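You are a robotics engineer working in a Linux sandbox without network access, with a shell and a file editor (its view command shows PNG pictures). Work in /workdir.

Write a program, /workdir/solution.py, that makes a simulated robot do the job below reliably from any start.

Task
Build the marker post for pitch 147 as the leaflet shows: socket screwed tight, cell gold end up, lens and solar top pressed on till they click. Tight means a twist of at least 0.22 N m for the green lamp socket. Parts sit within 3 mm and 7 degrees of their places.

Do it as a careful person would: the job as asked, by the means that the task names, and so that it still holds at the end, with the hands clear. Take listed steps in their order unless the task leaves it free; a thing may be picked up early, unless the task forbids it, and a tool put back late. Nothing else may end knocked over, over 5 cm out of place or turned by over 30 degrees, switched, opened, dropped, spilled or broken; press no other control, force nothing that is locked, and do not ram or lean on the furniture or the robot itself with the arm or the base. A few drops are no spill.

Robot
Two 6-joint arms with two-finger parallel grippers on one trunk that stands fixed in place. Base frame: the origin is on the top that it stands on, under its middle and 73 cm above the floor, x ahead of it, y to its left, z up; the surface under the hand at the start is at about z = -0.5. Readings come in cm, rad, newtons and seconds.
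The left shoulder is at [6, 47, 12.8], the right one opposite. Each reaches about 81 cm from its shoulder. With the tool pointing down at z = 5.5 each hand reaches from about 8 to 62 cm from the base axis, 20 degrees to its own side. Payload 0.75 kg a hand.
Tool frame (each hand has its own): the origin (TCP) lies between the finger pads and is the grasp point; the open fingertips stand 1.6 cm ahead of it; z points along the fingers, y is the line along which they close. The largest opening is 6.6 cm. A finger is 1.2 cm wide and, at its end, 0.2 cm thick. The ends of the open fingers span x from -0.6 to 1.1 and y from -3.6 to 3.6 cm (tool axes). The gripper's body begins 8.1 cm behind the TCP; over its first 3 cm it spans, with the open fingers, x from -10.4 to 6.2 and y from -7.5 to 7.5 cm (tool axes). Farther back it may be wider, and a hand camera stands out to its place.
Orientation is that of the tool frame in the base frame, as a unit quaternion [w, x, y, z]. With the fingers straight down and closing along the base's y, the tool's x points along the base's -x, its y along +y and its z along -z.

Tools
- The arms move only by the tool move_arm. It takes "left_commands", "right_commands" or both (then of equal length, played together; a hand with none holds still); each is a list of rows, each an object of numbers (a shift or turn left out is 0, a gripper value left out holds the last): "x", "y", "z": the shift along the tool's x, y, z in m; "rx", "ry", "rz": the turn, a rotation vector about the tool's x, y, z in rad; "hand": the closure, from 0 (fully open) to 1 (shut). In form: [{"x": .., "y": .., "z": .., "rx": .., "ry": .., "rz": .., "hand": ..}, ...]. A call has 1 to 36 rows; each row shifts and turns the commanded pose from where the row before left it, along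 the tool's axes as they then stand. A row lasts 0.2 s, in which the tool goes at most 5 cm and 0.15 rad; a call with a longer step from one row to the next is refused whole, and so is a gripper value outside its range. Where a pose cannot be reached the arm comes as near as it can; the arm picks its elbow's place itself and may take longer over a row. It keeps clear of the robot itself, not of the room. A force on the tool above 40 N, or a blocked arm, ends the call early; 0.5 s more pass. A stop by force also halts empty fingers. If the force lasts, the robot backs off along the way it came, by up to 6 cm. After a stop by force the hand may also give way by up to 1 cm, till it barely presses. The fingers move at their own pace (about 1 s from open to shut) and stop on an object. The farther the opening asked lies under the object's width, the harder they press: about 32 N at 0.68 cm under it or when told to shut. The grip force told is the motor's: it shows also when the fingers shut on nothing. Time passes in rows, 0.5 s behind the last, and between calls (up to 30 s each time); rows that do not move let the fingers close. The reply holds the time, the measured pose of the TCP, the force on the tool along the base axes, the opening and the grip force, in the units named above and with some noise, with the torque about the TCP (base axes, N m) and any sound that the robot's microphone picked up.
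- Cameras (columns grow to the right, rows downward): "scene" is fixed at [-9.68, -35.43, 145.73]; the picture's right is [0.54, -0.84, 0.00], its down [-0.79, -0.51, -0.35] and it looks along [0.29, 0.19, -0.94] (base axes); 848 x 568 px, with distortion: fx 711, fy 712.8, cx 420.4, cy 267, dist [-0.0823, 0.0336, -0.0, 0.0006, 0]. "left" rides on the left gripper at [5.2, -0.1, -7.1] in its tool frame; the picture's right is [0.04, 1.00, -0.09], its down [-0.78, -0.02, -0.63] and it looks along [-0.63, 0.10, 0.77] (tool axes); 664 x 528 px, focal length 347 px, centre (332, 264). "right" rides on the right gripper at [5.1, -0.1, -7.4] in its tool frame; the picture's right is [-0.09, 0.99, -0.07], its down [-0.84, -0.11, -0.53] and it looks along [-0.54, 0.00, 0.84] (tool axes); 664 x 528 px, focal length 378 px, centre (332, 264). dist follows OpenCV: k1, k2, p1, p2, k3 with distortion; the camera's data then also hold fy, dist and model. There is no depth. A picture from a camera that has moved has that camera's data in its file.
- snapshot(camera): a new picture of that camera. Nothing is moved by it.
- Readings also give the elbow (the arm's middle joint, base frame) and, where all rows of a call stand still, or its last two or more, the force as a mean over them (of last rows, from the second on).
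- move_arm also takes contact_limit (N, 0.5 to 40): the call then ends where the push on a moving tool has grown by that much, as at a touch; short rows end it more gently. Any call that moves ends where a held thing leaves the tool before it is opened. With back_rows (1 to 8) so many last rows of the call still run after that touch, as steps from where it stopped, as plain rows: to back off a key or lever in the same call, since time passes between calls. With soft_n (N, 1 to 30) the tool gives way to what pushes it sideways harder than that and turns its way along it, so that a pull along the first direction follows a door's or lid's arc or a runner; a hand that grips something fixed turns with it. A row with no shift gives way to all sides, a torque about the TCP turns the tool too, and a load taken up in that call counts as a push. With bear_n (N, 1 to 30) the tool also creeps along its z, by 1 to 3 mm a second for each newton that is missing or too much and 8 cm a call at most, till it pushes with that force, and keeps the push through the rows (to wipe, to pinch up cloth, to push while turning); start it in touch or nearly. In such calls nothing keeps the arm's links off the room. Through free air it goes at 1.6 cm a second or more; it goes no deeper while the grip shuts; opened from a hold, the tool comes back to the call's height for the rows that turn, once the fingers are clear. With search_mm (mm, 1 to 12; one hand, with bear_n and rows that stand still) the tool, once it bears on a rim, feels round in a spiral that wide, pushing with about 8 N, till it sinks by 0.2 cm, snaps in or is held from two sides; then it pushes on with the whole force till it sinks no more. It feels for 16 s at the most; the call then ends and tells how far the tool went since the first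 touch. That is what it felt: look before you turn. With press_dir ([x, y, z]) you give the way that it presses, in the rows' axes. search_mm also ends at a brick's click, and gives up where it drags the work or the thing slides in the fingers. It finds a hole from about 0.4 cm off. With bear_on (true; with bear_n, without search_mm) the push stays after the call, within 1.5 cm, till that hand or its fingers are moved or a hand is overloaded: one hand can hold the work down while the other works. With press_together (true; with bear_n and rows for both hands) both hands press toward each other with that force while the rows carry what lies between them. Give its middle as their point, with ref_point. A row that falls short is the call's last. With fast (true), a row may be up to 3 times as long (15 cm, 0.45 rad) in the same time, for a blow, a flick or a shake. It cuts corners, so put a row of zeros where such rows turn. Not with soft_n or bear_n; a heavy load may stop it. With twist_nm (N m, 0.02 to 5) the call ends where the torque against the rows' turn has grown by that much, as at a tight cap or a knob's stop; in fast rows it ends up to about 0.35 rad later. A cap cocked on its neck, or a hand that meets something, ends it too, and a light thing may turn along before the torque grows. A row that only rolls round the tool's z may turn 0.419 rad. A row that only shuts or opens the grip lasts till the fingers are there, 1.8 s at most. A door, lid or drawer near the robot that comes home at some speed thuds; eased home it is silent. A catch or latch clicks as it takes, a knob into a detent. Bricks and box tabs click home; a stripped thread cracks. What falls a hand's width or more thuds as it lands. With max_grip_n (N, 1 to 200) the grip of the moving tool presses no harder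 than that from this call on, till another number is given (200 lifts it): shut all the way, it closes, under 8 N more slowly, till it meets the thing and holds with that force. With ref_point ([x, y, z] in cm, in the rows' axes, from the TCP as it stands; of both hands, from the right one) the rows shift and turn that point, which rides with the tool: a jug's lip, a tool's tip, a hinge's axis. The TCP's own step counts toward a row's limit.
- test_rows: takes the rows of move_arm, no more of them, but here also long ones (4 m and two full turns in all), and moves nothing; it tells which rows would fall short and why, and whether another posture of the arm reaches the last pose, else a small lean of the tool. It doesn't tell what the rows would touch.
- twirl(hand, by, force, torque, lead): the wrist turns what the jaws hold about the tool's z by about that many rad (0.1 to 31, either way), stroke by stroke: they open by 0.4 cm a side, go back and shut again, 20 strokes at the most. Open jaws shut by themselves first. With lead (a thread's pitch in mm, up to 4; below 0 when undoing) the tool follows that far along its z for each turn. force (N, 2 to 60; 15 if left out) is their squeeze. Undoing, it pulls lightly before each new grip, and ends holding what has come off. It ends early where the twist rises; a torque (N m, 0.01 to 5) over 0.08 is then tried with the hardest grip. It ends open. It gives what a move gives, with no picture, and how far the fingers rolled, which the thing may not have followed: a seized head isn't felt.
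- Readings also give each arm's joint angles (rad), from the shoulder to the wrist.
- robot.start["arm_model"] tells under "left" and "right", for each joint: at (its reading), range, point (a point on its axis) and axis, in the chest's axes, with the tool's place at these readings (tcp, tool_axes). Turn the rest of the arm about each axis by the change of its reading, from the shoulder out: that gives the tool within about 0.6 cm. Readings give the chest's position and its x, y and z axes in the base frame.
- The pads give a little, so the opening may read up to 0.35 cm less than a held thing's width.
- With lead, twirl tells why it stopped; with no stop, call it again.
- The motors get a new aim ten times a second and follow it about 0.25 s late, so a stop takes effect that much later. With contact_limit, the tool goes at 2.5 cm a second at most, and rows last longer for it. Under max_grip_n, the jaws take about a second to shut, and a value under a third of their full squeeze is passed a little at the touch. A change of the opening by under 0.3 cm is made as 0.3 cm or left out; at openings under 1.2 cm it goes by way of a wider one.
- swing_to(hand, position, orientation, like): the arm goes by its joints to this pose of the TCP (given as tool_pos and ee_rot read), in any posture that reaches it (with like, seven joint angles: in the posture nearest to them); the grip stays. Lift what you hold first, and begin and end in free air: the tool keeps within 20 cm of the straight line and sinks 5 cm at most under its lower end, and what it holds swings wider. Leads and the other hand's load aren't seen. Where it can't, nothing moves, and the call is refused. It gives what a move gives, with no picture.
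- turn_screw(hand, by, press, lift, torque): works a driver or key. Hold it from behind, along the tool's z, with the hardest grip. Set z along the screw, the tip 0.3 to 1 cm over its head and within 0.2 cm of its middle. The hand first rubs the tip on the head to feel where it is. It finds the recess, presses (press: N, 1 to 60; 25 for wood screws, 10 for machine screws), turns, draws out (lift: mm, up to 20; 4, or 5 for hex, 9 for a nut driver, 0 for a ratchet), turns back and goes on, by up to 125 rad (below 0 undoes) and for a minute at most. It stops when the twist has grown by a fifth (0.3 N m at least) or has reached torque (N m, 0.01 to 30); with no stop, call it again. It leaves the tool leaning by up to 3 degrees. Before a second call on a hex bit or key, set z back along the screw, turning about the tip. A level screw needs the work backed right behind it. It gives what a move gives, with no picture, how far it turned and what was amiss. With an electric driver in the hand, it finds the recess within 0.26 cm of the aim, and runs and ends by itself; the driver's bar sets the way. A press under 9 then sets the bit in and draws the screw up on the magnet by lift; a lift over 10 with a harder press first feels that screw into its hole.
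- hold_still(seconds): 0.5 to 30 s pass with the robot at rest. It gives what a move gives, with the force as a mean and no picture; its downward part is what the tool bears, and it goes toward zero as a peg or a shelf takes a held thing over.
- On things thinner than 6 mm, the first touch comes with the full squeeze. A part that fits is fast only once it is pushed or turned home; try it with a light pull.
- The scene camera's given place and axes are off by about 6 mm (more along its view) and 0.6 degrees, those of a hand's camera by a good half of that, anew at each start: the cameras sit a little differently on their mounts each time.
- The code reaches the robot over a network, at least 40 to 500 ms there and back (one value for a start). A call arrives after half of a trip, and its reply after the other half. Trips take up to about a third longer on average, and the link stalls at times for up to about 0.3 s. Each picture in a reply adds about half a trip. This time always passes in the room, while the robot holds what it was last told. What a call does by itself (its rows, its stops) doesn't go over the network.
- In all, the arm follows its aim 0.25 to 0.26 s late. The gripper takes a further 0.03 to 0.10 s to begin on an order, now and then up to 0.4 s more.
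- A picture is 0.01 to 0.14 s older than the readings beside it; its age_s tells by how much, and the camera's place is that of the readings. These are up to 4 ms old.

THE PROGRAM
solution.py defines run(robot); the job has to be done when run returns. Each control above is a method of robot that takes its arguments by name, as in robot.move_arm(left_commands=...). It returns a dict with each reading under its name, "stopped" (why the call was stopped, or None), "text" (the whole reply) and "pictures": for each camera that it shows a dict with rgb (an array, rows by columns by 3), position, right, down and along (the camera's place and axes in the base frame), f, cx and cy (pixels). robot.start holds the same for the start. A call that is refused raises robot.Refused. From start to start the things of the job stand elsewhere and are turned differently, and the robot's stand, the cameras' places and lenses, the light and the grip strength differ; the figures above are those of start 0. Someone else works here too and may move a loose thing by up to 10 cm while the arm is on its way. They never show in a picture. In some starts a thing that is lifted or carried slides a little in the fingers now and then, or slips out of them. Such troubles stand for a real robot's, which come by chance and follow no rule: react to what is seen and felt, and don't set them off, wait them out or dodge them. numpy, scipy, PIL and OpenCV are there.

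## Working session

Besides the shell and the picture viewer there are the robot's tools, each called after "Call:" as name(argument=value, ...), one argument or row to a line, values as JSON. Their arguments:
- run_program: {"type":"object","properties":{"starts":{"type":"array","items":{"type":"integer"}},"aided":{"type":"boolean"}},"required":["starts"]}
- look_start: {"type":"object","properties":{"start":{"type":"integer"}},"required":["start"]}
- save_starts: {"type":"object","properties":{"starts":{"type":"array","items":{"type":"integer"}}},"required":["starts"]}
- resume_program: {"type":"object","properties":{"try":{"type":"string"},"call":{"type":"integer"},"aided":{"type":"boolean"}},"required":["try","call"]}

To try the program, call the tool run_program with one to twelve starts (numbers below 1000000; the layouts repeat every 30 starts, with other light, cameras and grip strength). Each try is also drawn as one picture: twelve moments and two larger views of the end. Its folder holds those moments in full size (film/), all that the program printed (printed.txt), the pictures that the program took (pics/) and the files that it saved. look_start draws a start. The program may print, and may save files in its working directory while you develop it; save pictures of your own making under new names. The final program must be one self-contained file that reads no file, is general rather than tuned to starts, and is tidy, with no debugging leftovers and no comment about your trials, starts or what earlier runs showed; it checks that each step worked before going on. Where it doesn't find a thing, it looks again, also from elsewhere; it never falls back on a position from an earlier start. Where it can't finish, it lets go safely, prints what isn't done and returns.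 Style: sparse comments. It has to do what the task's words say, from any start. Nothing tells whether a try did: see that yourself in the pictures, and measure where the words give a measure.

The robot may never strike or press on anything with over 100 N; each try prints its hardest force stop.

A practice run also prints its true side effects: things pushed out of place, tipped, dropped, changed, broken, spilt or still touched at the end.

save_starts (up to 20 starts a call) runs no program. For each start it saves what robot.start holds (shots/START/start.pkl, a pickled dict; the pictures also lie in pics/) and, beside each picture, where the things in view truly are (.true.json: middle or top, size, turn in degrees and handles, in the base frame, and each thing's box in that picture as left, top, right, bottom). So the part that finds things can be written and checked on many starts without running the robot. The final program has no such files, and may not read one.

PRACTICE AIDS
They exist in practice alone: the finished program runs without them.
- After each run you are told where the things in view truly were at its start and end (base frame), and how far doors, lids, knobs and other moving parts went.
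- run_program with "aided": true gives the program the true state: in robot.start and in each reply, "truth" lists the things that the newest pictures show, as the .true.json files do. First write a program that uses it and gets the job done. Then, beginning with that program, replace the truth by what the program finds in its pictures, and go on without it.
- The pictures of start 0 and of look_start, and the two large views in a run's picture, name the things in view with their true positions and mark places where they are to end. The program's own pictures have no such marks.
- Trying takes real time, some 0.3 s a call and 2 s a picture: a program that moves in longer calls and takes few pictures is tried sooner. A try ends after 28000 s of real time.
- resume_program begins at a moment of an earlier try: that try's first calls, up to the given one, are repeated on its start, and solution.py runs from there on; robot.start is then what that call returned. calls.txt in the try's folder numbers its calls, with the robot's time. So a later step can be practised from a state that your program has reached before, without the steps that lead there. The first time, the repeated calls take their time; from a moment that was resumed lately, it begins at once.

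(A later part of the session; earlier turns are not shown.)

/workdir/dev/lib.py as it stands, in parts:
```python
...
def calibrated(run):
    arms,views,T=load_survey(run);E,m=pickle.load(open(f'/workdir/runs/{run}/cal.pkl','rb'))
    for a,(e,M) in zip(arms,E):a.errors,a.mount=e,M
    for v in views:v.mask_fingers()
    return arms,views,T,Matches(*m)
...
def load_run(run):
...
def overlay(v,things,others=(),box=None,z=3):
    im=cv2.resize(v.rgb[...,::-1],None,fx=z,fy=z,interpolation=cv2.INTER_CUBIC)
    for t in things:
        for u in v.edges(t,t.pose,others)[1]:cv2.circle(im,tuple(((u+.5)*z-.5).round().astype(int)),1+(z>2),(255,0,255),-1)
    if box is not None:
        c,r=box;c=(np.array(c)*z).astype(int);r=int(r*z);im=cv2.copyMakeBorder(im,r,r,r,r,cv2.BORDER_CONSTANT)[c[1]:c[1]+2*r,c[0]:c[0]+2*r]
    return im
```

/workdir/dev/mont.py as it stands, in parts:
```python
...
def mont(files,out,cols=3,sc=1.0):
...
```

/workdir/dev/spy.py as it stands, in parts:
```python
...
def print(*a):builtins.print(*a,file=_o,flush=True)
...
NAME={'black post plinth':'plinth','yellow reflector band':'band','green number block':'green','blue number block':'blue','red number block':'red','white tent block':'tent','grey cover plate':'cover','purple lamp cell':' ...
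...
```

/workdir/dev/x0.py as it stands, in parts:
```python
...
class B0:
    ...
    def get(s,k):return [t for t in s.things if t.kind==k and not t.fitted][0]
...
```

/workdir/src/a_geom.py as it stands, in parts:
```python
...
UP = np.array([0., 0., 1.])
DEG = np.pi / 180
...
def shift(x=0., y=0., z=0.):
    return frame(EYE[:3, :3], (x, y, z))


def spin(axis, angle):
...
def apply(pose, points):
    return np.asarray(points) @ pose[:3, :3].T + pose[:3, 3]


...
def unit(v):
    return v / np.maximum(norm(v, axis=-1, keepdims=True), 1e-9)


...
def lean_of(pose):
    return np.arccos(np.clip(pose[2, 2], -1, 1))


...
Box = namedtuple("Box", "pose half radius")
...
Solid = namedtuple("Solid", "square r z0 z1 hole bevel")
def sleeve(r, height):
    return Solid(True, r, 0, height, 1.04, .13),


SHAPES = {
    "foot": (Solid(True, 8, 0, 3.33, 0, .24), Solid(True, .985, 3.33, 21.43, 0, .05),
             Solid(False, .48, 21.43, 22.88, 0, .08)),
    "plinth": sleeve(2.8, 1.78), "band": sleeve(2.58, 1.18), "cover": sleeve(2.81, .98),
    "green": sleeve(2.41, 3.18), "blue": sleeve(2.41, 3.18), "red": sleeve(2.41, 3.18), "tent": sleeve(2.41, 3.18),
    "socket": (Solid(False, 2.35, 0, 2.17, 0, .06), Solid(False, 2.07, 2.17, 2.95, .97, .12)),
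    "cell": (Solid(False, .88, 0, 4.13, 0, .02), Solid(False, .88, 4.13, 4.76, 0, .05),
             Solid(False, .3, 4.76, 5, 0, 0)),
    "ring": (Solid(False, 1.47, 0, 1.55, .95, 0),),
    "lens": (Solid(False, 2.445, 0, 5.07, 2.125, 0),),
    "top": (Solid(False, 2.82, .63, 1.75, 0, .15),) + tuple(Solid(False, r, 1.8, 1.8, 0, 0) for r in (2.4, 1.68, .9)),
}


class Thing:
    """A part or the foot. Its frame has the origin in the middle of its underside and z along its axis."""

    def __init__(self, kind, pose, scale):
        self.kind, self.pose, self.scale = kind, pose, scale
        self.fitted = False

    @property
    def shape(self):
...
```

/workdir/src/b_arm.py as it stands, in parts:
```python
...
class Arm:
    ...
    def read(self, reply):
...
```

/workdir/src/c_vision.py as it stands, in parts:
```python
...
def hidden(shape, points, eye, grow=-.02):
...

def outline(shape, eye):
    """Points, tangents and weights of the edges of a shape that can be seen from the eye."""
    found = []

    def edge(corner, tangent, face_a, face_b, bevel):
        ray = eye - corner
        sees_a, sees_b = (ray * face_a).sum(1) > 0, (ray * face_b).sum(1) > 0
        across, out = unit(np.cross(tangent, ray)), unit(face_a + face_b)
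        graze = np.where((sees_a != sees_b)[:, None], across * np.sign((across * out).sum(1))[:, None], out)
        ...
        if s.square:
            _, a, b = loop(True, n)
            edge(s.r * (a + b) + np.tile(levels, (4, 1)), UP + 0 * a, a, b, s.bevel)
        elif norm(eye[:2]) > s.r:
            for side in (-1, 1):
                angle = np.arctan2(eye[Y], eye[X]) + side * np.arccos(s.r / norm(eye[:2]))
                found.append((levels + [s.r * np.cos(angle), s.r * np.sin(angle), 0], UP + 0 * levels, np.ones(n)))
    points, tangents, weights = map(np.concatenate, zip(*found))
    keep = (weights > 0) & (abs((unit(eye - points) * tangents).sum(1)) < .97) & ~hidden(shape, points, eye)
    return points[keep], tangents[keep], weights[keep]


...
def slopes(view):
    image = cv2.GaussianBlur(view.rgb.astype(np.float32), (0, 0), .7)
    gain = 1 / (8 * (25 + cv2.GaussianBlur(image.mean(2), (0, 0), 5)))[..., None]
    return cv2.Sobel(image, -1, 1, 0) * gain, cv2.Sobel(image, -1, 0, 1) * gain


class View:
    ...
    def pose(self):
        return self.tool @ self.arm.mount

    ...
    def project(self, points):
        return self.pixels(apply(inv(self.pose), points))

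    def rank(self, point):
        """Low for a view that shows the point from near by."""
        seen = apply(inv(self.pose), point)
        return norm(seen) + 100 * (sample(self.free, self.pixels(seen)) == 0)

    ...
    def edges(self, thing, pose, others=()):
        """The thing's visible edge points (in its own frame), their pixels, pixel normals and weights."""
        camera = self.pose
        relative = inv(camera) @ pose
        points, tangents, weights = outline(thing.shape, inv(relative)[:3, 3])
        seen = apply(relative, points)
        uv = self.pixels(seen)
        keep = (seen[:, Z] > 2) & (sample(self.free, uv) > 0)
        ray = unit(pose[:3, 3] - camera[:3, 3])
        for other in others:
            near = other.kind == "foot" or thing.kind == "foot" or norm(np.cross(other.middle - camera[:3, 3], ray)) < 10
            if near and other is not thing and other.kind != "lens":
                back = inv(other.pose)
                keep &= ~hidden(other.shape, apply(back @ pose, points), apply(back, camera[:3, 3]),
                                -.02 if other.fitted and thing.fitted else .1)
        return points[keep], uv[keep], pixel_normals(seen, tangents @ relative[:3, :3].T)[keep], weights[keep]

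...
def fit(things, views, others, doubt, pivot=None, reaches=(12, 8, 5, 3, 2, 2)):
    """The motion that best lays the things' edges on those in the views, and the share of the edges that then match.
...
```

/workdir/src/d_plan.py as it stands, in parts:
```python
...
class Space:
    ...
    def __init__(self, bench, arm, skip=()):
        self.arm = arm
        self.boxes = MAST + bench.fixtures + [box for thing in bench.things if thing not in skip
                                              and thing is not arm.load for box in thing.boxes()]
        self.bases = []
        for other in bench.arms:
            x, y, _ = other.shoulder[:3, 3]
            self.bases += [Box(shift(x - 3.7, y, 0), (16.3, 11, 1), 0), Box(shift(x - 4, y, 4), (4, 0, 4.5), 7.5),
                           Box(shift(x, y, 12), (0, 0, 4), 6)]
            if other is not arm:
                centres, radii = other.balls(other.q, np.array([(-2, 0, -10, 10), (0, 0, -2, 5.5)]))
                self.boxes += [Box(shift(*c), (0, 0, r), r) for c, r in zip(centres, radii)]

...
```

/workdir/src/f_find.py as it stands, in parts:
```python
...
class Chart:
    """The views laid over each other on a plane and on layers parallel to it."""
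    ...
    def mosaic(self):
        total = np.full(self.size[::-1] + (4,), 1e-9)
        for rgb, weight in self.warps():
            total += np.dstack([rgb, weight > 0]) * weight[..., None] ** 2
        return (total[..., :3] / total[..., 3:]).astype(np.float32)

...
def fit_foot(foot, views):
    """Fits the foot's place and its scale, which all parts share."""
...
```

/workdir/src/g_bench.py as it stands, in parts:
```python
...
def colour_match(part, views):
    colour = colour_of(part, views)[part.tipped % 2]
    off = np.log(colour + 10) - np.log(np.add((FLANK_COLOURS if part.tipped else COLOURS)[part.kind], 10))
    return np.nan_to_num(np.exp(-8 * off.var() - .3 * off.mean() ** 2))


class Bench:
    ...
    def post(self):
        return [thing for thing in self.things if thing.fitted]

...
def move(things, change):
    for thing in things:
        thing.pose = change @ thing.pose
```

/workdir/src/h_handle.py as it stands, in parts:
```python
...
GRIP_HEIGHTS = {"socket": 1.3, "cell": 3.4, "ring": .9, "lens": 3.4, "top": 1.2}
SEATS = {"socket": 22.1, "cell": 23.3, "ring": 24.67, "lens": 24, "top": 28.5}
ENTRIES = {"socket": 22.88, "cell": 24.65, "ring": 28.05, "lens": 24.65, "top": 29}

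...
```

View /tmp/m.png

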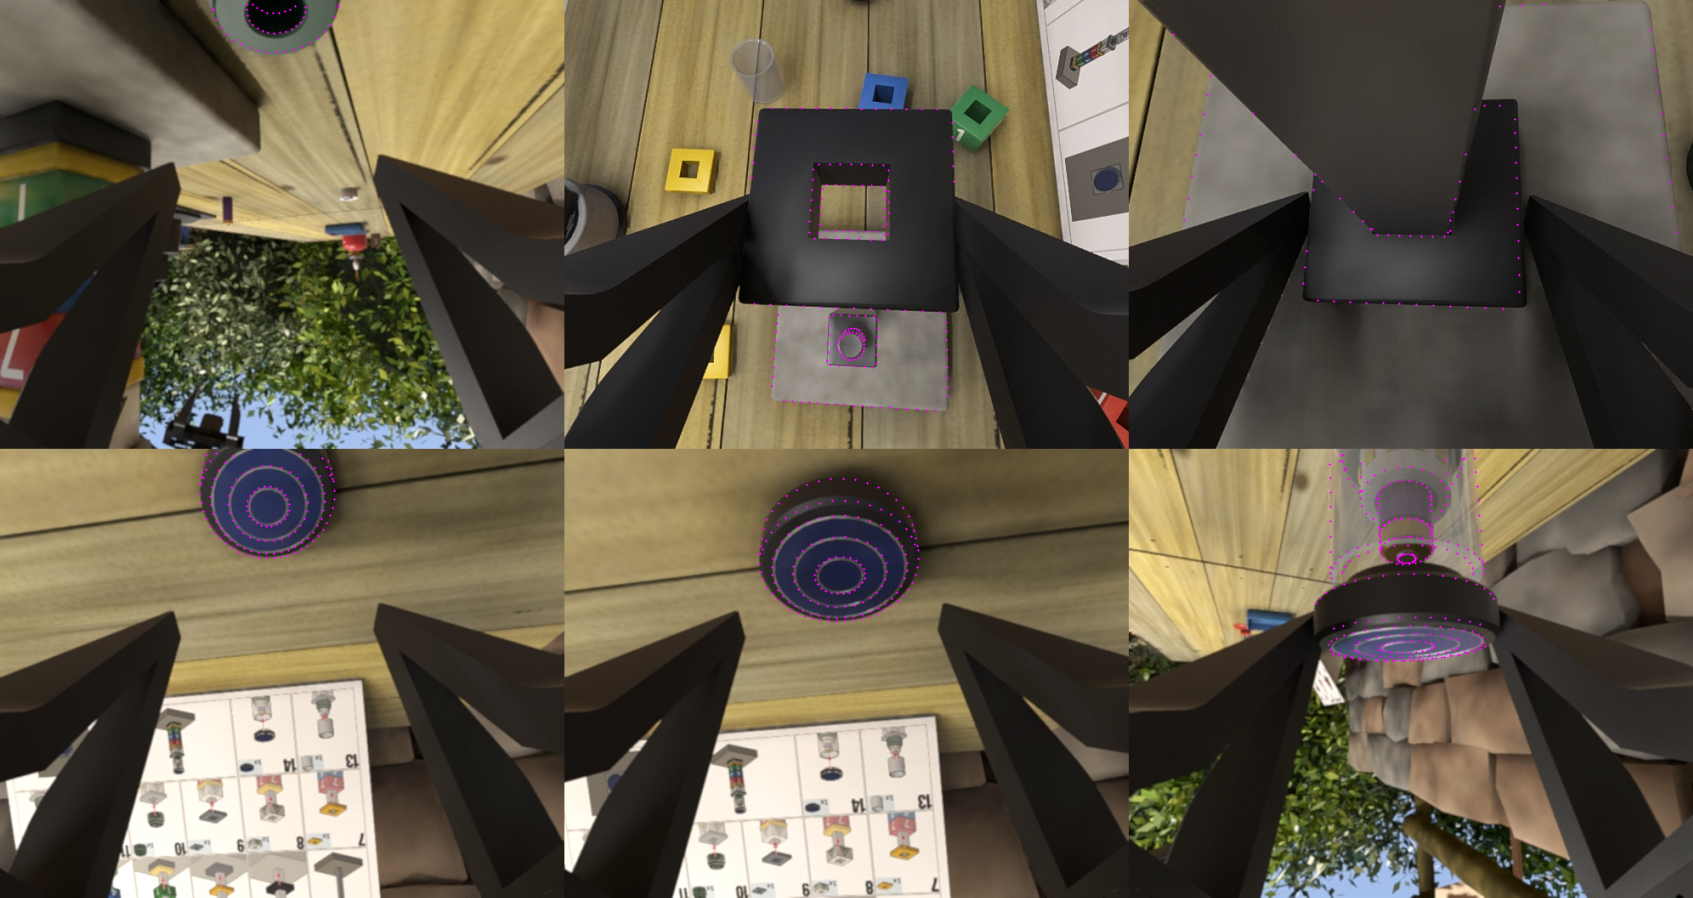

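```bash
cd /workdir; cat > dev/shapefit.py <<'E'
from dev.lib import *
def score(cases,doubt,reaches=(4,2,1.5)):
    tot=[]
    for vs,t,others in cases:
        p=t.pose.copy();ch,sh=fit([t],vs,others,doubt,reaches=reaches);t.new=ch@p;tot.append(sh)
    return np.mean(tot)
def tune(kind,make,p,steps,cases,doubt,rounds=3):
    p=list(p);SHAPES[kind]=make(*p)
    def acc():
        for _,t,_ in cases:t.pose=t.new
    score(cases,doubt,(10,6,4,2));acc();best=score(cases,doubt);print(kind,len(cases),'start',round(best,3))
    for r in range(rounds):
        for i,s in enumerate(steps):
            for m in (4,2,1) if r==0 else (2,1):
              for d in (s*m,-s*m):
                while 1:
                    q=list(p);q[i]+=d
                    if q[i]<0:break
                    SHAPES[kind]=make(*q);sc=score(cases,doubt)
                    if sc>best+.001:p=q;acc();best=score(cases,doubt)
                    else:break
        print(np.array(p),round(best,3))
    SHAPES[kind]=make(*p)
E
cat > /tmp/a.py <<'E'
from dev.shapefit import *
import dev.lib as L
L.slopes=lru_cache(30)(L.slopes.__wrapped__)
S,arms,view=load_run('018_start5');S['scale']=1.018
def cs(k,ns):
    out=[]
    for n in ns:
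        v=view(n);t=v.get(k);out.append(([v],t,v.things if t.fitted else []))
    return out
D=[.3,.3,.3,.03,.03,1e-4]
tune('socket',lambda r,z,b,r2,h,b2:(Solid(False,r,0,z,0,b),Solid(False,r2,z,3,h,b2)),[2.35,2.2,.06,2.07,.97,.12],[.015]*6,cs('socket',(603,616,620,624,634,641,649,717,903,951,936,1017)),D)
tune('top',lambda z0,z1,b,r,a1,a2,a3:(Solid(False,2.8,z0,z1,0,b),Solid(False,r,0,z0,0,.05))+tuple(Solid(False,a,1.8,1.8,0,0) for a in(a1,a2,a3)),[.55,1.75,.15,2.1,2.4,1.68,.9],[.02]*7,cs('top',(1099,1102,1113,1117,1130,1133,1144,1149,1155,1187,1191)),D)
tune('cell',lambda r,z,z1,r2,b:(Solid(False,r,0,z,0,.02),Solid(False,r,z,z1,0,b),Solid(False,r2,z1,5,0,0)),[.9,4.13,4.76,.3,.05],[.01,.03,.03,.02,.02],cs('cell',(914,917,927,932,936,940,979,1017)),D)
tune('ring',lambda r,h,b:(Solid(False,r,0,1.6,h,b),),[1.5,.95,.0],[.01,.01,.02],cs('ring',(959,962,974,979,984,1017,1043)),D)
tune('lens',lambda r,z,h,b:(Solid(False,r,0,z,h,b),),[2.42,5.1,2.125,0],[.01,.02,.01,.02],cs('lens',(1026,1029,1039,1043,1047,1063,1067,1149)),D)
E
time python3 /tmp/a.py
```

```text
socket 12 start 0.408
[2.23 2.2  0.06 2.07 1.   0.12] 0.422
[2.23 2.19 0.06 2.07 1.03 0.12] 0.427
[2.26 2.19 0.06 2.07 1.03 0.09] 0.435
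top 11 start 0.493
[0.51 1.73 0.17 2.14 2.4  1.68 0.88] 0.569
[0.51 1.73 0.17 2.14 2.4  1.68 0.88] 0.569
[0.51 1.73 0.17 2.14 2.4  1.68 0.88] 0.569
cell 8 start 0.501
[0.9  4.13 4.85 0.3  0.01] 0.534
[0.9  4.13 4.85 0.32 0.01] 0.536
[0.91 4.13 4.85 0.32 0.01] 0.539
ring 7 start 0.475
[1.5  0.95 0.04] 0.497
[1.52 0.94 0.04] 0.51
[1.52 0.94 0.04] 0.51
lens 8 start 0.412
[2.34 5.2  2.13 0.02] 0.476
[2.35 5.2  2.13 0.02] 0.475
[2.35 5.2  2.13 0.02] 0.475
real	0m16.948s
user	0m16.909s
sys	0m0.196s
```

```bash
cd /workdir; cat > /tmp/b.py <<'E'
from dev.shapefit import *
import dev.lib as L
L.slopes=lru_cache(70)(L.slopes.__wrapped__)
cases=[]
for run in SURVEYS[:8]:
    arms,views,T,m=calibrated(run)
    t=[x for x in T if x['name']=='marker post foot'][0]
    sc=(t['size'][0]+t['size'][2])/38.8
    f=Thing('foot',shift(*t['centre'][:2])@spin(Z,t['yaw']*DEG),sc)
    near=sorted(views,key=lambda v:v.rank(f.pose[:3,3]))[:8]
    ch,sh=fit([f],near,[],[.9,.9,.002,1e-4,1e-4,.05],reaches=(14,10,8,5,3,2));f.pose=ch@f.pose
    g=Thing('foot',f.pose,sc);fit_foot(g,views);print(run,round(sc,3),round(g.scale,3),round(sh,2),t['size'],t['foot_top_z'],[x['foot_top_z'] for x in T if 'plinth' in x['name']][:1])
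    cases.append((near,f,[]));del views
tune('foot',lambda r,z,b,r2,z2,z3:(Solid(True,r,0,z,0,b),Solid(True,r2,z,z2,0,.05),Solid(False,.48,z2,z3,0,.08)),[8,3.4,.24,.985,21.43,22.8],[.02,.03,.03,.01,.03,.03],cases,[.5,.5,.002,1e-4,1e-4,.05],2)
E
time python3 /tmp/b.py
```

```text
016_start18 0.969 0.964 0.52 [15.5, 15.5, 22.1] [-0.2, 21.9] [[-0.2, 1.6]]
017_start0 0.923 0.92 0.48 [14.8, 14.8, 21.0] [-0.5, 20.5] [[-0.5, 1.2]]
017_start1 1.018 1.016 0.46 [16.3, 16.3, 23.2] [-0.2, 23.0] [[-0.2, 1.6]]
017_start4 1.044 1.039 0.46 [16.7, 16.7, 23.8] [-0.7, 23.1] [[-0.7, 1.2]]
017_start7 0.936 0.931 0.45 [15.0, 15.0, 21.3] [-0.4, 20.9] [[-0.4, 1.3]]
017_start8 1.005 0.999 0.42 [16.1, 16.1, 22.9] [-0.4, 22.5] [[-0.4, 1.4]]
017_start11 1.054 1.046 0.38 [16.9, 16.9, 24.0] [-0.8, 23.3] [[-0.8, 1.1]]
017_start16 1.013 1.007 0.41 [16.2, 16.2, 23.1] [-0.6, 22.5] [[-0.6, 1.3]]
foot 8 start 0.403
[ 7.92  3.4   0.24  0.97 21.37 22.74] 0.457
[ 7.92  3.4   0.24  0.97 21.37 22.74] 0.457
real	0m23.788s
user	0m23.376s
sys	0m0.552s
```

```bash
cd /workdir; grep "  grip" runs/018_start5/out.txt | tr -s ' '; cat > /tmp/a.py <<'E'
from dev.shapefit import *
import dev.lib as L
L.slopes=lru_cache(30)(L.slopes.__wrapped__)
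S,arms,view=load_run('018_start5');S['scale']=1.018
def cs(k,ns):
    out=[]
    for n in ns:
        v=view(n);t=v.get(k);out.append(([v],t,v.things if t.fitted else []))
    return out
D=[.3,.3,.3,.03,.03,1e-4]
c1=cs('socket',(603,616,620,624,634,641,649,717,903,951,936,1017))
tune('socket',lambda r,z,b,r2,h,b2,rr,z0,z1:(Solid(False,r,0,z,0,b),Solid(False,rr,z0,z1,0,0),Solid(False,r2,z,3,h,b2)),[2.3,2.2,.06,2.08,1.,.1,2.38,.2,1.95],[.015]*7+[.03]*2,c1,D)
c2=cs('lens',(1026,1029,1039,1043,1047,1063,1067,1149))
tune('lens',lambda r,h,b:(Solid(False,r,0,5.1,h,b),),[2.3,2.1,0],[.01,.01,.02],c2,D)
ims=[overlay(vs[0],[t],o,(vs[0].project(t.middle),170),1.5) for vs,t,o in (c1[1],c1[5],c2[1],c2[2],c2[4],c2[5])]
mont(ims,'/tmp/m.png',3)
E
python3 /tmp/a.py; cat >> /tmp/b.py <<'E'
for r,z,b in ((8,3.5,.3),(8,3.5,.45),(8,3.5,.6),(7.95,3.5,.4),(7.9,3.5,.3),(7.85,3.5,.2),(7.95,3.45,.3)):
    SHAPES['foot']=(Solid(True,r,0,z,0,b),Solid(True,.97,z,21.4,0,.05),Solid(False,.48,21.4,22.8,0,.08));print(r,z,b,score(cases,[.5,.5,.002,1e-4,1e-4,.05]))
E
sed -i '/^tune/d' /tmp/b.py; python3 /tmp/b.py | tail -7
```

```text
 grip 146 5.61 5.68 [ 0.55 -0.52 -0.48]
 grip 189 5.61 5.68 [ 0.32 0.72 -0.04]
 grip 245 5.1 5.24 [-0.4 1. 0.63]
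 grip 301 4.8 4.89 [-0.35 0.85 -0.52]
 grip 353 4.8 4.89 [-0.9 -0.17 -0.65]
 grip 407 4.8 4.89 [0.77 1.01 0.94]
 grip 460 5.1 5.24 [ 0.22 -0.34 -0.79]
 grip 515 4.8 4.89 [0.32 0.13 0.38]
 grip 563 5.61 5.7 [ 0.24 -0.88 0.44]
 grip 613 4.77 4.77 [ 0.6 -0.2 -1.6]
 grip 924 1.71 1.79 [-0.24 -0.61 -1.01]
 grip 971 2.88 2.98 [-0.04 -0.22 0.13]
 grip 1036 4.77 4.96 [0. 2.3 1.7]
 grip 1110 5.52 5.72 [-0.33 -0.02 -0.33]
 grip 1141 5.58 5.72 [-0.29 0.23 -0.38]
socket 12 start 0.374
[2.3  2.2  0.   2.1  1.   0.1  2.4  0.08 1.95] 0.397
[2.3  2.2  0.   2.11 1.   0.12 2.4  0.08 1.95] 0.401
[2.3  2.2  0.   2.11 1.   0.12 2.4  0.08 1.95] 0.401
lens 8 start 0.407
[2.3 2.1 0. ] 0.412
[2.3 2.1 0. ] 0.415
[2.3 2.1 0. ] 0.415
8 3.5 0.3 0.38361295815787383
8 3.5 0.45 0.41413763953314114
8 3.5 0.6 0.4386236825300104
7.95 3.5 0.4 0.441533928317523
7.9 3.5 0.3 0.43430770117684814
7.85 3.5 0.2 0.40959965928227837
7.95 3.45 0.3 0.4401722089387957
```

View /tmp/m.png

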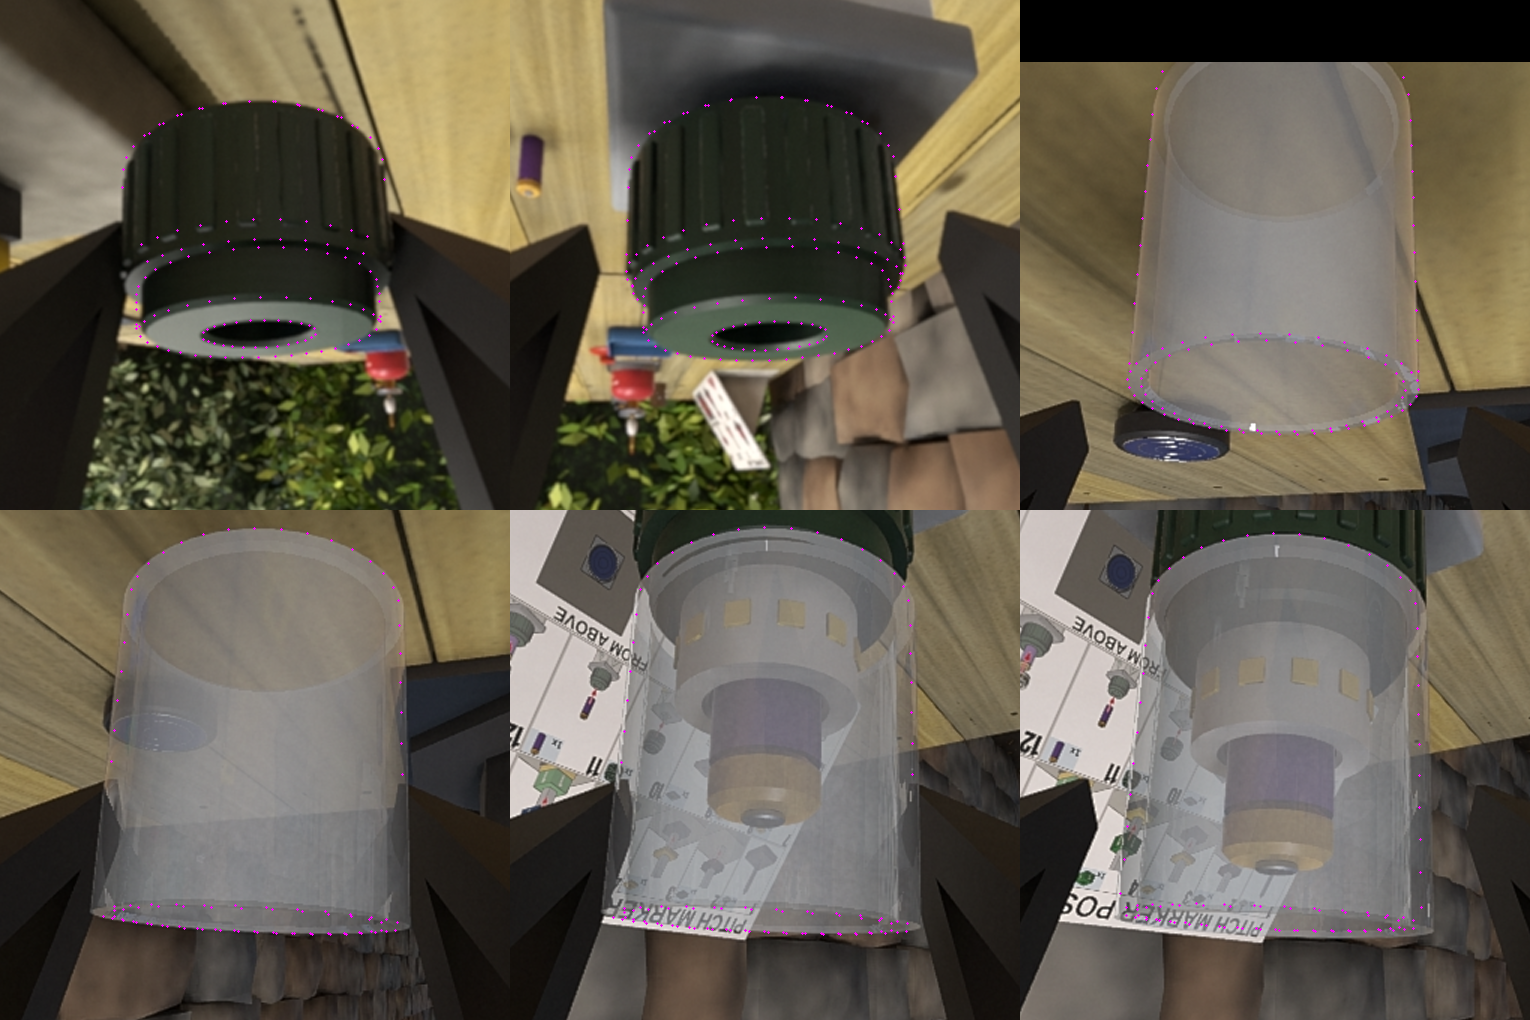

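```bash
cd /workdir; python3 - <<'E'
from dev.ed import *
import re
s=open('src/a_geom.py').read()
a=s.index('SHAPES = {');b=s.index('class Thing')
s=s[:a]+'''SHAPES = {
    "foot": (Solid(True, 7.95, 0, 3.5, 0, .4), Solid(True, .975, 3.5, 21.4, 0, .05),
             Solid(False, .48, 21.4, 22.8, 0, .08)),
    "plinth": sleeve(2.8, 1.8), "band": sleeve(2.56, 1.2), "cover": sleeve(2.8, 1),
    "green": sleeve(2.4, 3.2), "blue": sleeve(2.4, 3.2), "red": sleeve(2.4, 3.2), "tent": sleeve(2.4, 3.2),
    "socket": (Solid(False, 2.33, 0, 2.2, 0, .06), Solid(False, 2.09, 2.2, 3, 1, .1)),
    "cell": (Solid(False, .9, 0, 4.13, 0, .02), Solid(False, .9, 4.13, 4.85, 0, .02),
             Solid(False, .32, 4.85, 5, 0, 0)),
    "ring": (Solid(False, 1.5, 0, 1.6, .94, .04),),
    "lens": (Solid(False, 2.4, 0, 5.1, 2.14, 0),),
    "top": (Solid(False, 2.8, .5, 1.73, 0, .17), Solid(False, 2.12, 0, .5, 0, .05),
            *(Solid(False, r, 1.8, 1.8, 0, 0) for r in (2.4, 1.68, .88))),
}


'''+s[b:]
open('src/a_geom.py','w').write(s)
sub('c',('def outline(shape, eye):','def outline(shape, eye, clear=False):'),
('''    keep = (weights > 0) & (abs((unit(eye - points) * tangents).sum(1)) < .97) & ~hidden(shape, points, eye)
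''','''    weights = np.maximum(weights * ~hidden(shape, points, eye), .5 * clear)
    keep = (weights > 0) & (abs((unit(eye - points) * tangents).sum(1)) < .97)
'''),
('outline(thing.shape, inv(relative)[:3, 3])','outline(thing.shape, inv(relative)[:3, 3], thing.kind == "lens")'))
E
cat > /tmp/a.py <<'E'
from dev.shapefit import *
import dev.lib as L
L.slopes=lru_cache(30)(L.slopes.__wrapped__)
S,arms,view=load_run('018_start5');S['scale']=1.018
def cs(k,ns):
    out=[]
    for n in ns:
        v=view(n);t=v.get(k);out.append(([v],t,v.things if t.fitted else []))
    return out
D=[.3,.3,.3,.02,.02,1e-4]
c2=cs('lens',(1026,1029,1039,1043,1047,1063,1067,1149))
tune('lens',lambda r,h,b:(Solid(False,r,0,5.1,h,b),),[2.4,2.14,0],[.01,.01,.02],c2,D)
for vs,t,o in c2:print(round(lean_of(t.pose)/DEG,1),t.pose[:3,3],round(fit([t],vs,o,D,reaches=(2,))[1],2))
ims=[overlay(vs[0],[t],o,(vs[0].project(t.middle),170),1.3) for vs,t,o in (c2[1],c2[2],c2[3],c2[4],c2[5],c2[7])]
mont(ims,'/tmp/m.png',3)
E
python3 /tmp/a.py
```

```text
lens 8 start 0.39
[2.36 2.15 0.  ] 0.422
[2.36 2.15 0.  ] 0.422
[2.36 2.15 0.  ] 0.422
0.1 [18.02 20.6   0.27] 0.61
0.3 [18.05 20.61  0.15] 0.42
0.8 [17.99 20.87  7.3 ] 0.42
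0.6 [33.47 -4.69 29.86] 0.43
0.6 [33.65 -4.39 25.01] 0.44
0.6 [33.64 -4.61 24.21] 0.36
0.3 [33.54 -4.73 24.54] 0.46
0.1 [33.51 -4.34 24.32] 0.44
```

View /tmp/m.png

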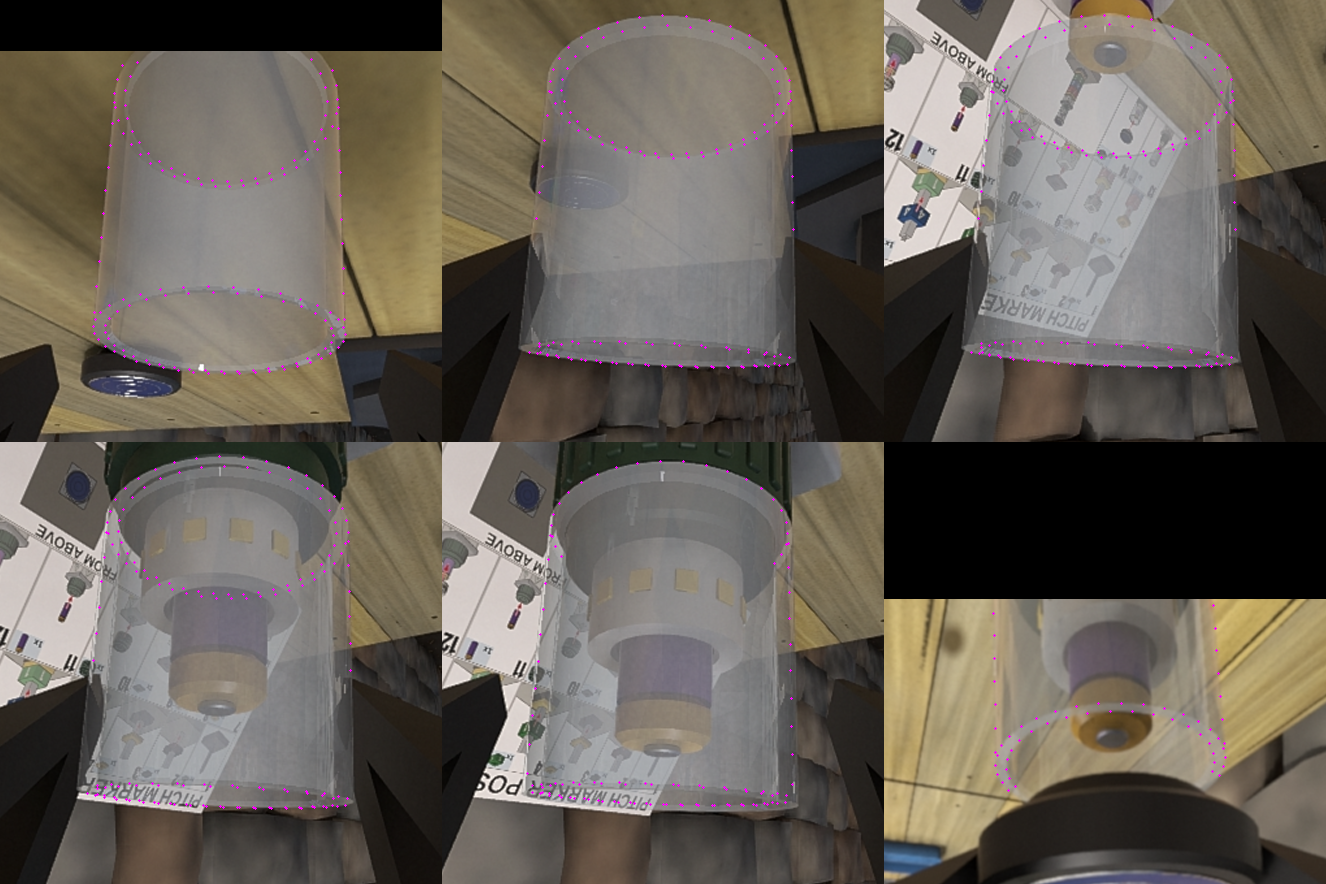

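```bash
cd /workdir; sed -i 's/Solid(False, 2.4, 0, 5.1, 2.14, 0)/Solid(False, 2.39, 0, 5.12, 2.16, 0)/' src/a_geom.py; cat > /tmp/a.py <<'E'
from dev.lib import *
S,arms,view=load_run('018_start5')
v=view(553);ims=[overlay(v,[v.get('cover')],(),None,1)]
arms,views,T,m=calibrated('016_start18')
M=Chart(views,shift(5,-45),(25,22),.1).mosaic()[::-1,:,::-1].astype(np.uint8).copy()
cv2.rectangle(M,(int((-14+20)*10),int((-23+36)*10)),(int((18.6+20)*10),int((-23+58)*10)),(255,0,255),1);ims.append(M)
rows=[]
for k in('green','blue','red','tent'):
    t=[x for x in T if NAME.get(x['name'])==k][0];p=Thing(k,shift(*t['centre'][:2])@spin(Z,t['yaw']*DEG),.967)
    near=sorted(views,key=lambda v:v.rank(p.middle))[:10];ch,sh=fit([p],near,[],[.6,.6,.02,1e-4,1e-4,.08]);p.pose=ch@p.pose
    rows.append(np.hstack([Chart(views,p.pose@spin(Z,a*90*DEG)@shift(0,-p.radius,p.height/2)@spin(X,90*DEG),(2.6,2),.04).mosaic()[::-1,:,::-1].astype(np.uint8) for a in range(4)]))
ims.append(np.vstack(rows))
mont(ims,'/tmp/m.png',3,.8)
E
python3 /tmp/a.py
```

```text
(no output)
```

View /tmp/m.png

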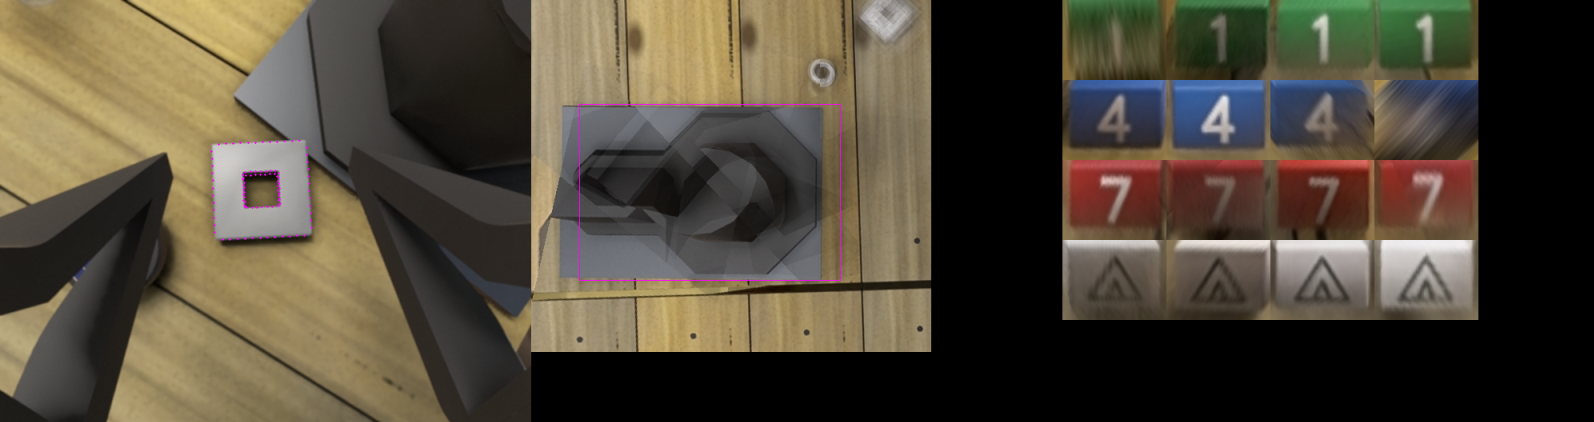

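```bash
cd /workdir; f=runs/018_start5/out.txt; grep "seated" $f | tr -s ' '; grep "  post" $f | awk '{printf "%s ",$NF}'; echo; grep "  look" $f | awk '{printf "%s ",$NF}'; echo; grep twists $f | tr -s ' ' | sed -n '1p;5p;10,13p'; grep "push" $f | tr -s ' ' | awk 'NR%2==1'; grep -B3 -A3 ">>" $f | grep -v "spot\|push" | tr -s ' ' | cut -c1-200 | head -30
```

```text
 seated 226 [0.6 0.1 2.5] 0.1 0.69
 seated 275 [0.3 0.1 1.6] 0.2 0.77
 seated 335 [ 0.4 -0. 2.5] 0.1 0.54
 seated 385 [-0.2 -0.5 3. ] 0.1 0.54
 seated 440 [0.3 0.6 2.4] 0.1 0.76
 seated 493 [-0.4 -0.4 2.8] 0.2 0.53
 seated 544 [0. 0.5 4.3] 0.5 0.67
 seated 591 [ 0. -0.6 3.8] 0.1 0.53
 seated 641 [0.2 1. 1.3] 0.6 0.36
 seated 951 [-0.4 0.3 1.6] 0.4 0.36
 seated 1017 [-0.16 -0.04 -0.34] 0.1 0.16
 seated 1063 [0.7 2.1 0.5] 0.5 0.25
 seated 1187 [-0.3 0.1 1.7] 1.1 0.37
0.6 0.56 0.52 0.56 0.59 0.58 0.54 0.46 0.47 0.52 0.49 0.52 0.48 0.49 0.44 0.52 0.32 0.24 0.26 0.29 0.28 0.24 0.26 0.28 0.21 0.21 0.24 0.28 0.25 0.26 0.23 0.3 0.44 0.4 0.36 0.4 0.4 0.28 0.17 0.27 0.24 0.22 0.25 0.52 
0.54 0.53 0.59 0.57 0.61 0.56 0.74 0.59 0.67 0.73 0.61 0.48 0.65 0.62 0.84 0.76 0.65 0.64 0.33 0.27 0.53 0.5 0.48 0.45 0.38 0.29 0.51 0.48 0.55 0.5 
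 twists 669 4.74 [0.04 0.07 0.04 0.06 0.07 0.02 0.07 0.04 0.05 0.09 0.1 0.11 0.1 0.11]
 twists 754 4.8 [0.08 0.04 0.09 0.07 0.06 0.09 0.08 0.09 0.09 0.09 0.08 0.09 0.09 0.14]
 twists 861 4.74 [0.01 0.05 0.04 0.11 0.09 0.05 0.05 0.08 0.1 0.07 0.1 0.11 0.15 0.14]
 twists 886 4.71 [0.09 0.07 0.09 0.07 0.06 0.06 0.06 0.05 0.05 0.1 0.12 0.17 0.19 0.22 0.21 0.25 0.29]
 twists 899 4.71 [0.3 0.36 0.47 0.6 ]
 push 1074 0.0 [0.4 1.1 3.4] [1.4 2.7 6.8] 4.47
 push 1076 4.0 [-0.4 -0.5 3. ] [3.5 5.6 7.5] 4.47
 push 1078 8.0 [-1.3 -2. 3.3] [-0.7 -0.7 4.5] 4.47
 push 1080 12.0 [-0.8 -0.4 3. ] [ 0.5 -0.6 5.9] 4.47
 push 1082 16.0 [-0.2 0. 3. ] [-0.3 -0.4 7.7] 4.47
 push 1084 20.0 [-0.2 -0.1 2.8] [-0.7 -0.6 11.8] 4.47
 push 1086 24.0 [-0. 0. 2.7] [ 0.2 1.2 16.1] 4.47
 push 1088 28.0 [0.1 0.4 1.8] [-1.4 -1.1 17.1] 4.47
 push 1197 2.0 [ 0.9 -0.1 2.3] [ 2.8 -3.4 5.4] 1.53
 push 1199 6.0 [0.3 0.9 2.2] [0.2 0. 6.5] 1.53
 push 1201 10.0 [-0.6 0.8 2. ] [ 0.5 -0.1 8.4] 1.53
 push 1203 14.0 [-0.4 1.5 2.1] [-2. 2.9 7.4] 1.53
 push 1205 18.0 [-1.5 -0.3 2. ] [ 0. 0.1 11.3] 1.53
 push 1207 22.0 [-1.2 0.1 0.8] [-1.5 1.9 12.6] 1.53
 look 134 [ 0.25 -0.12 0.18] 0.54
 look 137 [0.02 0.03 0.19] 0.53
 grip 146 5.61 5.68 [ 0.55 -0.52 -0.48]
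 >> 147 move_arm stopped in row 5 (right hand): the held thing left the tool; the commanded pose is now the measured one
Trying again: the right arm stopped: stopped in row 5 (right hand): the held thing left the tool; the commanded pose is now the measured one.
plinth [ 32.8 -21.7 0.9] 0 onward 0.59 right
--
 >> 1088 move_arm heard: snap
top [28.2 36.6 0.9] 0 onward -8.56 left
 grasp 1.0 left -25
--
 >> 1207 move_arm heard: snap
The marker post is built.
END calls 1215 shots 157 cpu 65 wall 2383
```

```bash
cd /workdir; python3 - <<'E'
from dev.ed import *
sub('h',('''SEATS = {"socket": 22.1, "cell": 23.3, "ring": 24.67, "lens": 24, "top": 28.5}
ENTRIES = {"socket": 22.88, "cell": 24.65, "ring": 28.05, "lens": 24.65, "top": 29}''',
'''SEATS = {"socket": 22.1, "cell": 23.12, "ring": 24.5, "lens": 23.75, "top": 28.38}
ENTRIES = {"socket": 22.8, "cell": 24.5, "ring": 27.95, "lens": 24.5, "top": 28.82}'''))
sub('d',('''[Box(shift(x - 3.7, y, 0), (16.3, 11, 1), 0), Box(shift(x - 4, y, 4), (4, 0, 4.5), 7.5),
                           Box(shift(x, y, 12), (0, 0, 4), 6)]''','''[Box(shift(x - 6, y), (16.3, 10.7, .7), 0), Box(shift(x - 2, y), (2, 0, 1.8), 10.3),
                           Box(shift(x - 4, y, 4), (4, 0, 4.5), 7), Box(shift(x, y, 12), (0, 0, 4), 6)]'''))
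E
cat > /tmp/a.py <<'E'
from dev.lib import *
S,arms,view=load_run('018_start5');sc=S['scale']=1.018
order=['plinth','band','green','blue','red','band','tent','cover','socket','cell','ring','lens','top']
for n,s in S['state'].items():
    v=view(n);post=[t for t in v.things if t.fitted]
    if not post[0].shown or 680<n<880 or 300<n<560:continue
    foot=post[0];foot.pose[2,3]=0;post.sort(key=lambda t:t.pose[2,3]);z=3.5*sc
    for t in post[1:]:
        h=z if t.square else SEATS[t.kind]*sc if t.kind!='socket' or n<800 else 21.5*sc
        t.pose=foot.pose@shift(z=h);z+=t.height
    piv=foot.pose@shift(z=23);ch,sh=fit(post,[v],v.things,[.2,.2,.03,.001,.001,.03],piv);move(post,ch)
    t=post[-1] if post[-1].kind!='ring' or len(post)<13 else v.get('lens');c2,s2=fit([t],[v],v.things,[.1,.1,.3,.01,.01,.02])
    s3=0
    if len(post)<14 and not s['load']:
        k=order[len(post)-1];g=Thing(k,foot.pose@shift(z=SEATS[k]*sc if k in SEATS else z),sc);g.fitted=True;s3=fit([g],[v],v.things,[.1,.1,.3,.01,.01,.02])[1]
    print(n,s['side'][0],s['load'],apply(foot.pose,UP*23)-[33.5,-4.5,23],round(sh,2),'|',t.kind,(apply(c2,t.middle)-t.middle).round(2),round(s2,2),round(colour_match(t,[v]),2) if len(post)>1 else '','ghost',round(s3,2))
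E
python3 /tmp/a.py | tr -s ' '
```

```text
198 r plinth [ 0.12 -0.14 0.01] 0.6 | foot [0. 0.01 0.06] 0.61 ghost 0
204 r plinth [ 0.11 -0.09 0.02] 0.54 | foot [ 0.01 -0. 0.09] 0.57 ghost 0
226 r None [ 0.16 -0.07 0.02] 0.45 | plinth [0.02 0. 0.02] 0.68 0.99 ghost 0.56
252 r band [ 0.13 -0.14 0. ] 0.52 | plinth [ 0.05 0.07 -0.06] 0.53 0.79 ghost 0
257 r band [ 0.07 -0.07 0.02] 0.54 | plinth [0. 0. 0.] 0.0 0.27 ghost 0
275 r None [ 0.11 -0.07 0.02] 0.48 | band [-0. -0. -0.02] 0.75 0.41 ghost 0.31
571 l cover [ 0.18 -0.08 0. ] 0.46 | tent [-0.01 0.12 0.09] 0.43 0.98 ghost 0
576 l cover [ 0.15 -0.03 -0.01] 0.53 | tent [0. 0. 0.] 0.0 0.98 ghost 0
591 l None [ 0.15 -0.05 0.03] 0.46 | cover [ 0.03 -0. -0. ] 0.52 0.99 ghost 0.07
620 l socket [ 0.19 -0.07 0.01] 0.49 | cover [-0. 0.02 0.02] 0.64 0.86 ghost 0
624 l socket [ 0.17 -0.07 0.02] 0.54 | cover [-0. 0. 0.] 0.6 0.72 ghost 0
641 l None [ 0.2 -0.12 -0.02] 0.37 | socket [-0.02 0.11 0.02] 0.37 0.0 ghost 0.22
645 l None [ 0.2 -0.07 -0.02] 0.36 | socket [-0.03 0.05 0.01] 0.43 0.0 ghost 0.21
649 l None [ 0.29 -0.04 -0. ] 0.39 | socket [-0.17 0.05 0.01] 0.44 0.0 ghost 0.17
674 l None [ 0.32 0. -0.05] 0.31 | socket [-0.19 0.01 0.01] 0.41 0.0 ghost 0.18
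891 l None [ 0.24 -0.05 0.02] 0.47 | socket [-0.05 -0.02 0.01] 0.54 0.0 ghost 0.22
903 l None [ 0.18 -0.04 0.05] 0.44 | socket [-0.07 -0.03 0. ] 0.44 0.0 ghost 0.21
932 r cell [ 0.14 -0.08 -0.03] 0.38 | socket [ 0.03 0.04 -0.05] 0.43 0.9 ghost 0
936 r cell [ 0.14 -0.07 -0.03] 0.37 | socket [ 0.03 0.04 -0.05] 0.47 0.87 ghost 0
951 r None [ 0.14 -0.05 0.01] 0.4 | cell [0.02 0.1 0.01] 0.45 0.0 ghost 0.1
979 r ring [ 0.12 -0.08 -0. ] 0.39 | cell [ 0.01 0.02 -0.02] 0.5 0.85 ghost 0
984 r ring [ 0.12 -0.08 0.01] 0.39 | cell [-0.02 -0.01 0.03] 0.73 0.0 ghost 0
997 r ring [ 0.17 -0.08 -0.04] 0.4 | cell [0.02 0. 0.1 ] 0.72 0.0 ghost 0
1017 r None [ 0.14 -0.06 0.02] 0.37 | ring [ 0.01 -0.02 0.05] 0.54 0.0 ghost 0.21
1043 r lens [ 0.16 0.02 -0.01] 0.34 | ring [-0.01 -0.02 -0.07] 0.32 0.93 ghost 0
1047 r lens [ 0.16 -0.05 -0.01] 0.29 | ring [-0. -0.06 0.11] 0.35 0.91 ghost 0
1063 r None [ 0.09 -0.13 0.13] 0.28 | lens [-0.02 -0.04 0.04] 0.43 0.0 ghost 0.17
1067 r None [ 0.15 -0.01 0. ] 0.28 | lens [-0.05 -0.13 0.23] 0.44 0.96 ghost 0.09
1149 l top [0.11 0.04 0.03] 0.23 | lens [-0.04 0.03 0.04] 0.39 0.99 ghost 0
1155 l top [0.14 0.03 0.01] 0.29 | lens [-0. 0.01 0.01] 0.42 0.98 ghost 0
1168 l top [ 0.22 -0.03 -0.02] 0.25 | lens [-0.07 0.03 0. ] 0.34 0.99 ghost 0
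1187 l None [ 0.26 -0.12 0.03] 0.24 | top [ 0.01 -0.07 -0. ] 0.4 0.0 ghost 0
1191 l None [ 0.21 -0.2 -0.03] 0.61 | top [ 0.02 -0.06 -0.03] 0.66 0.98 ghost 0
```

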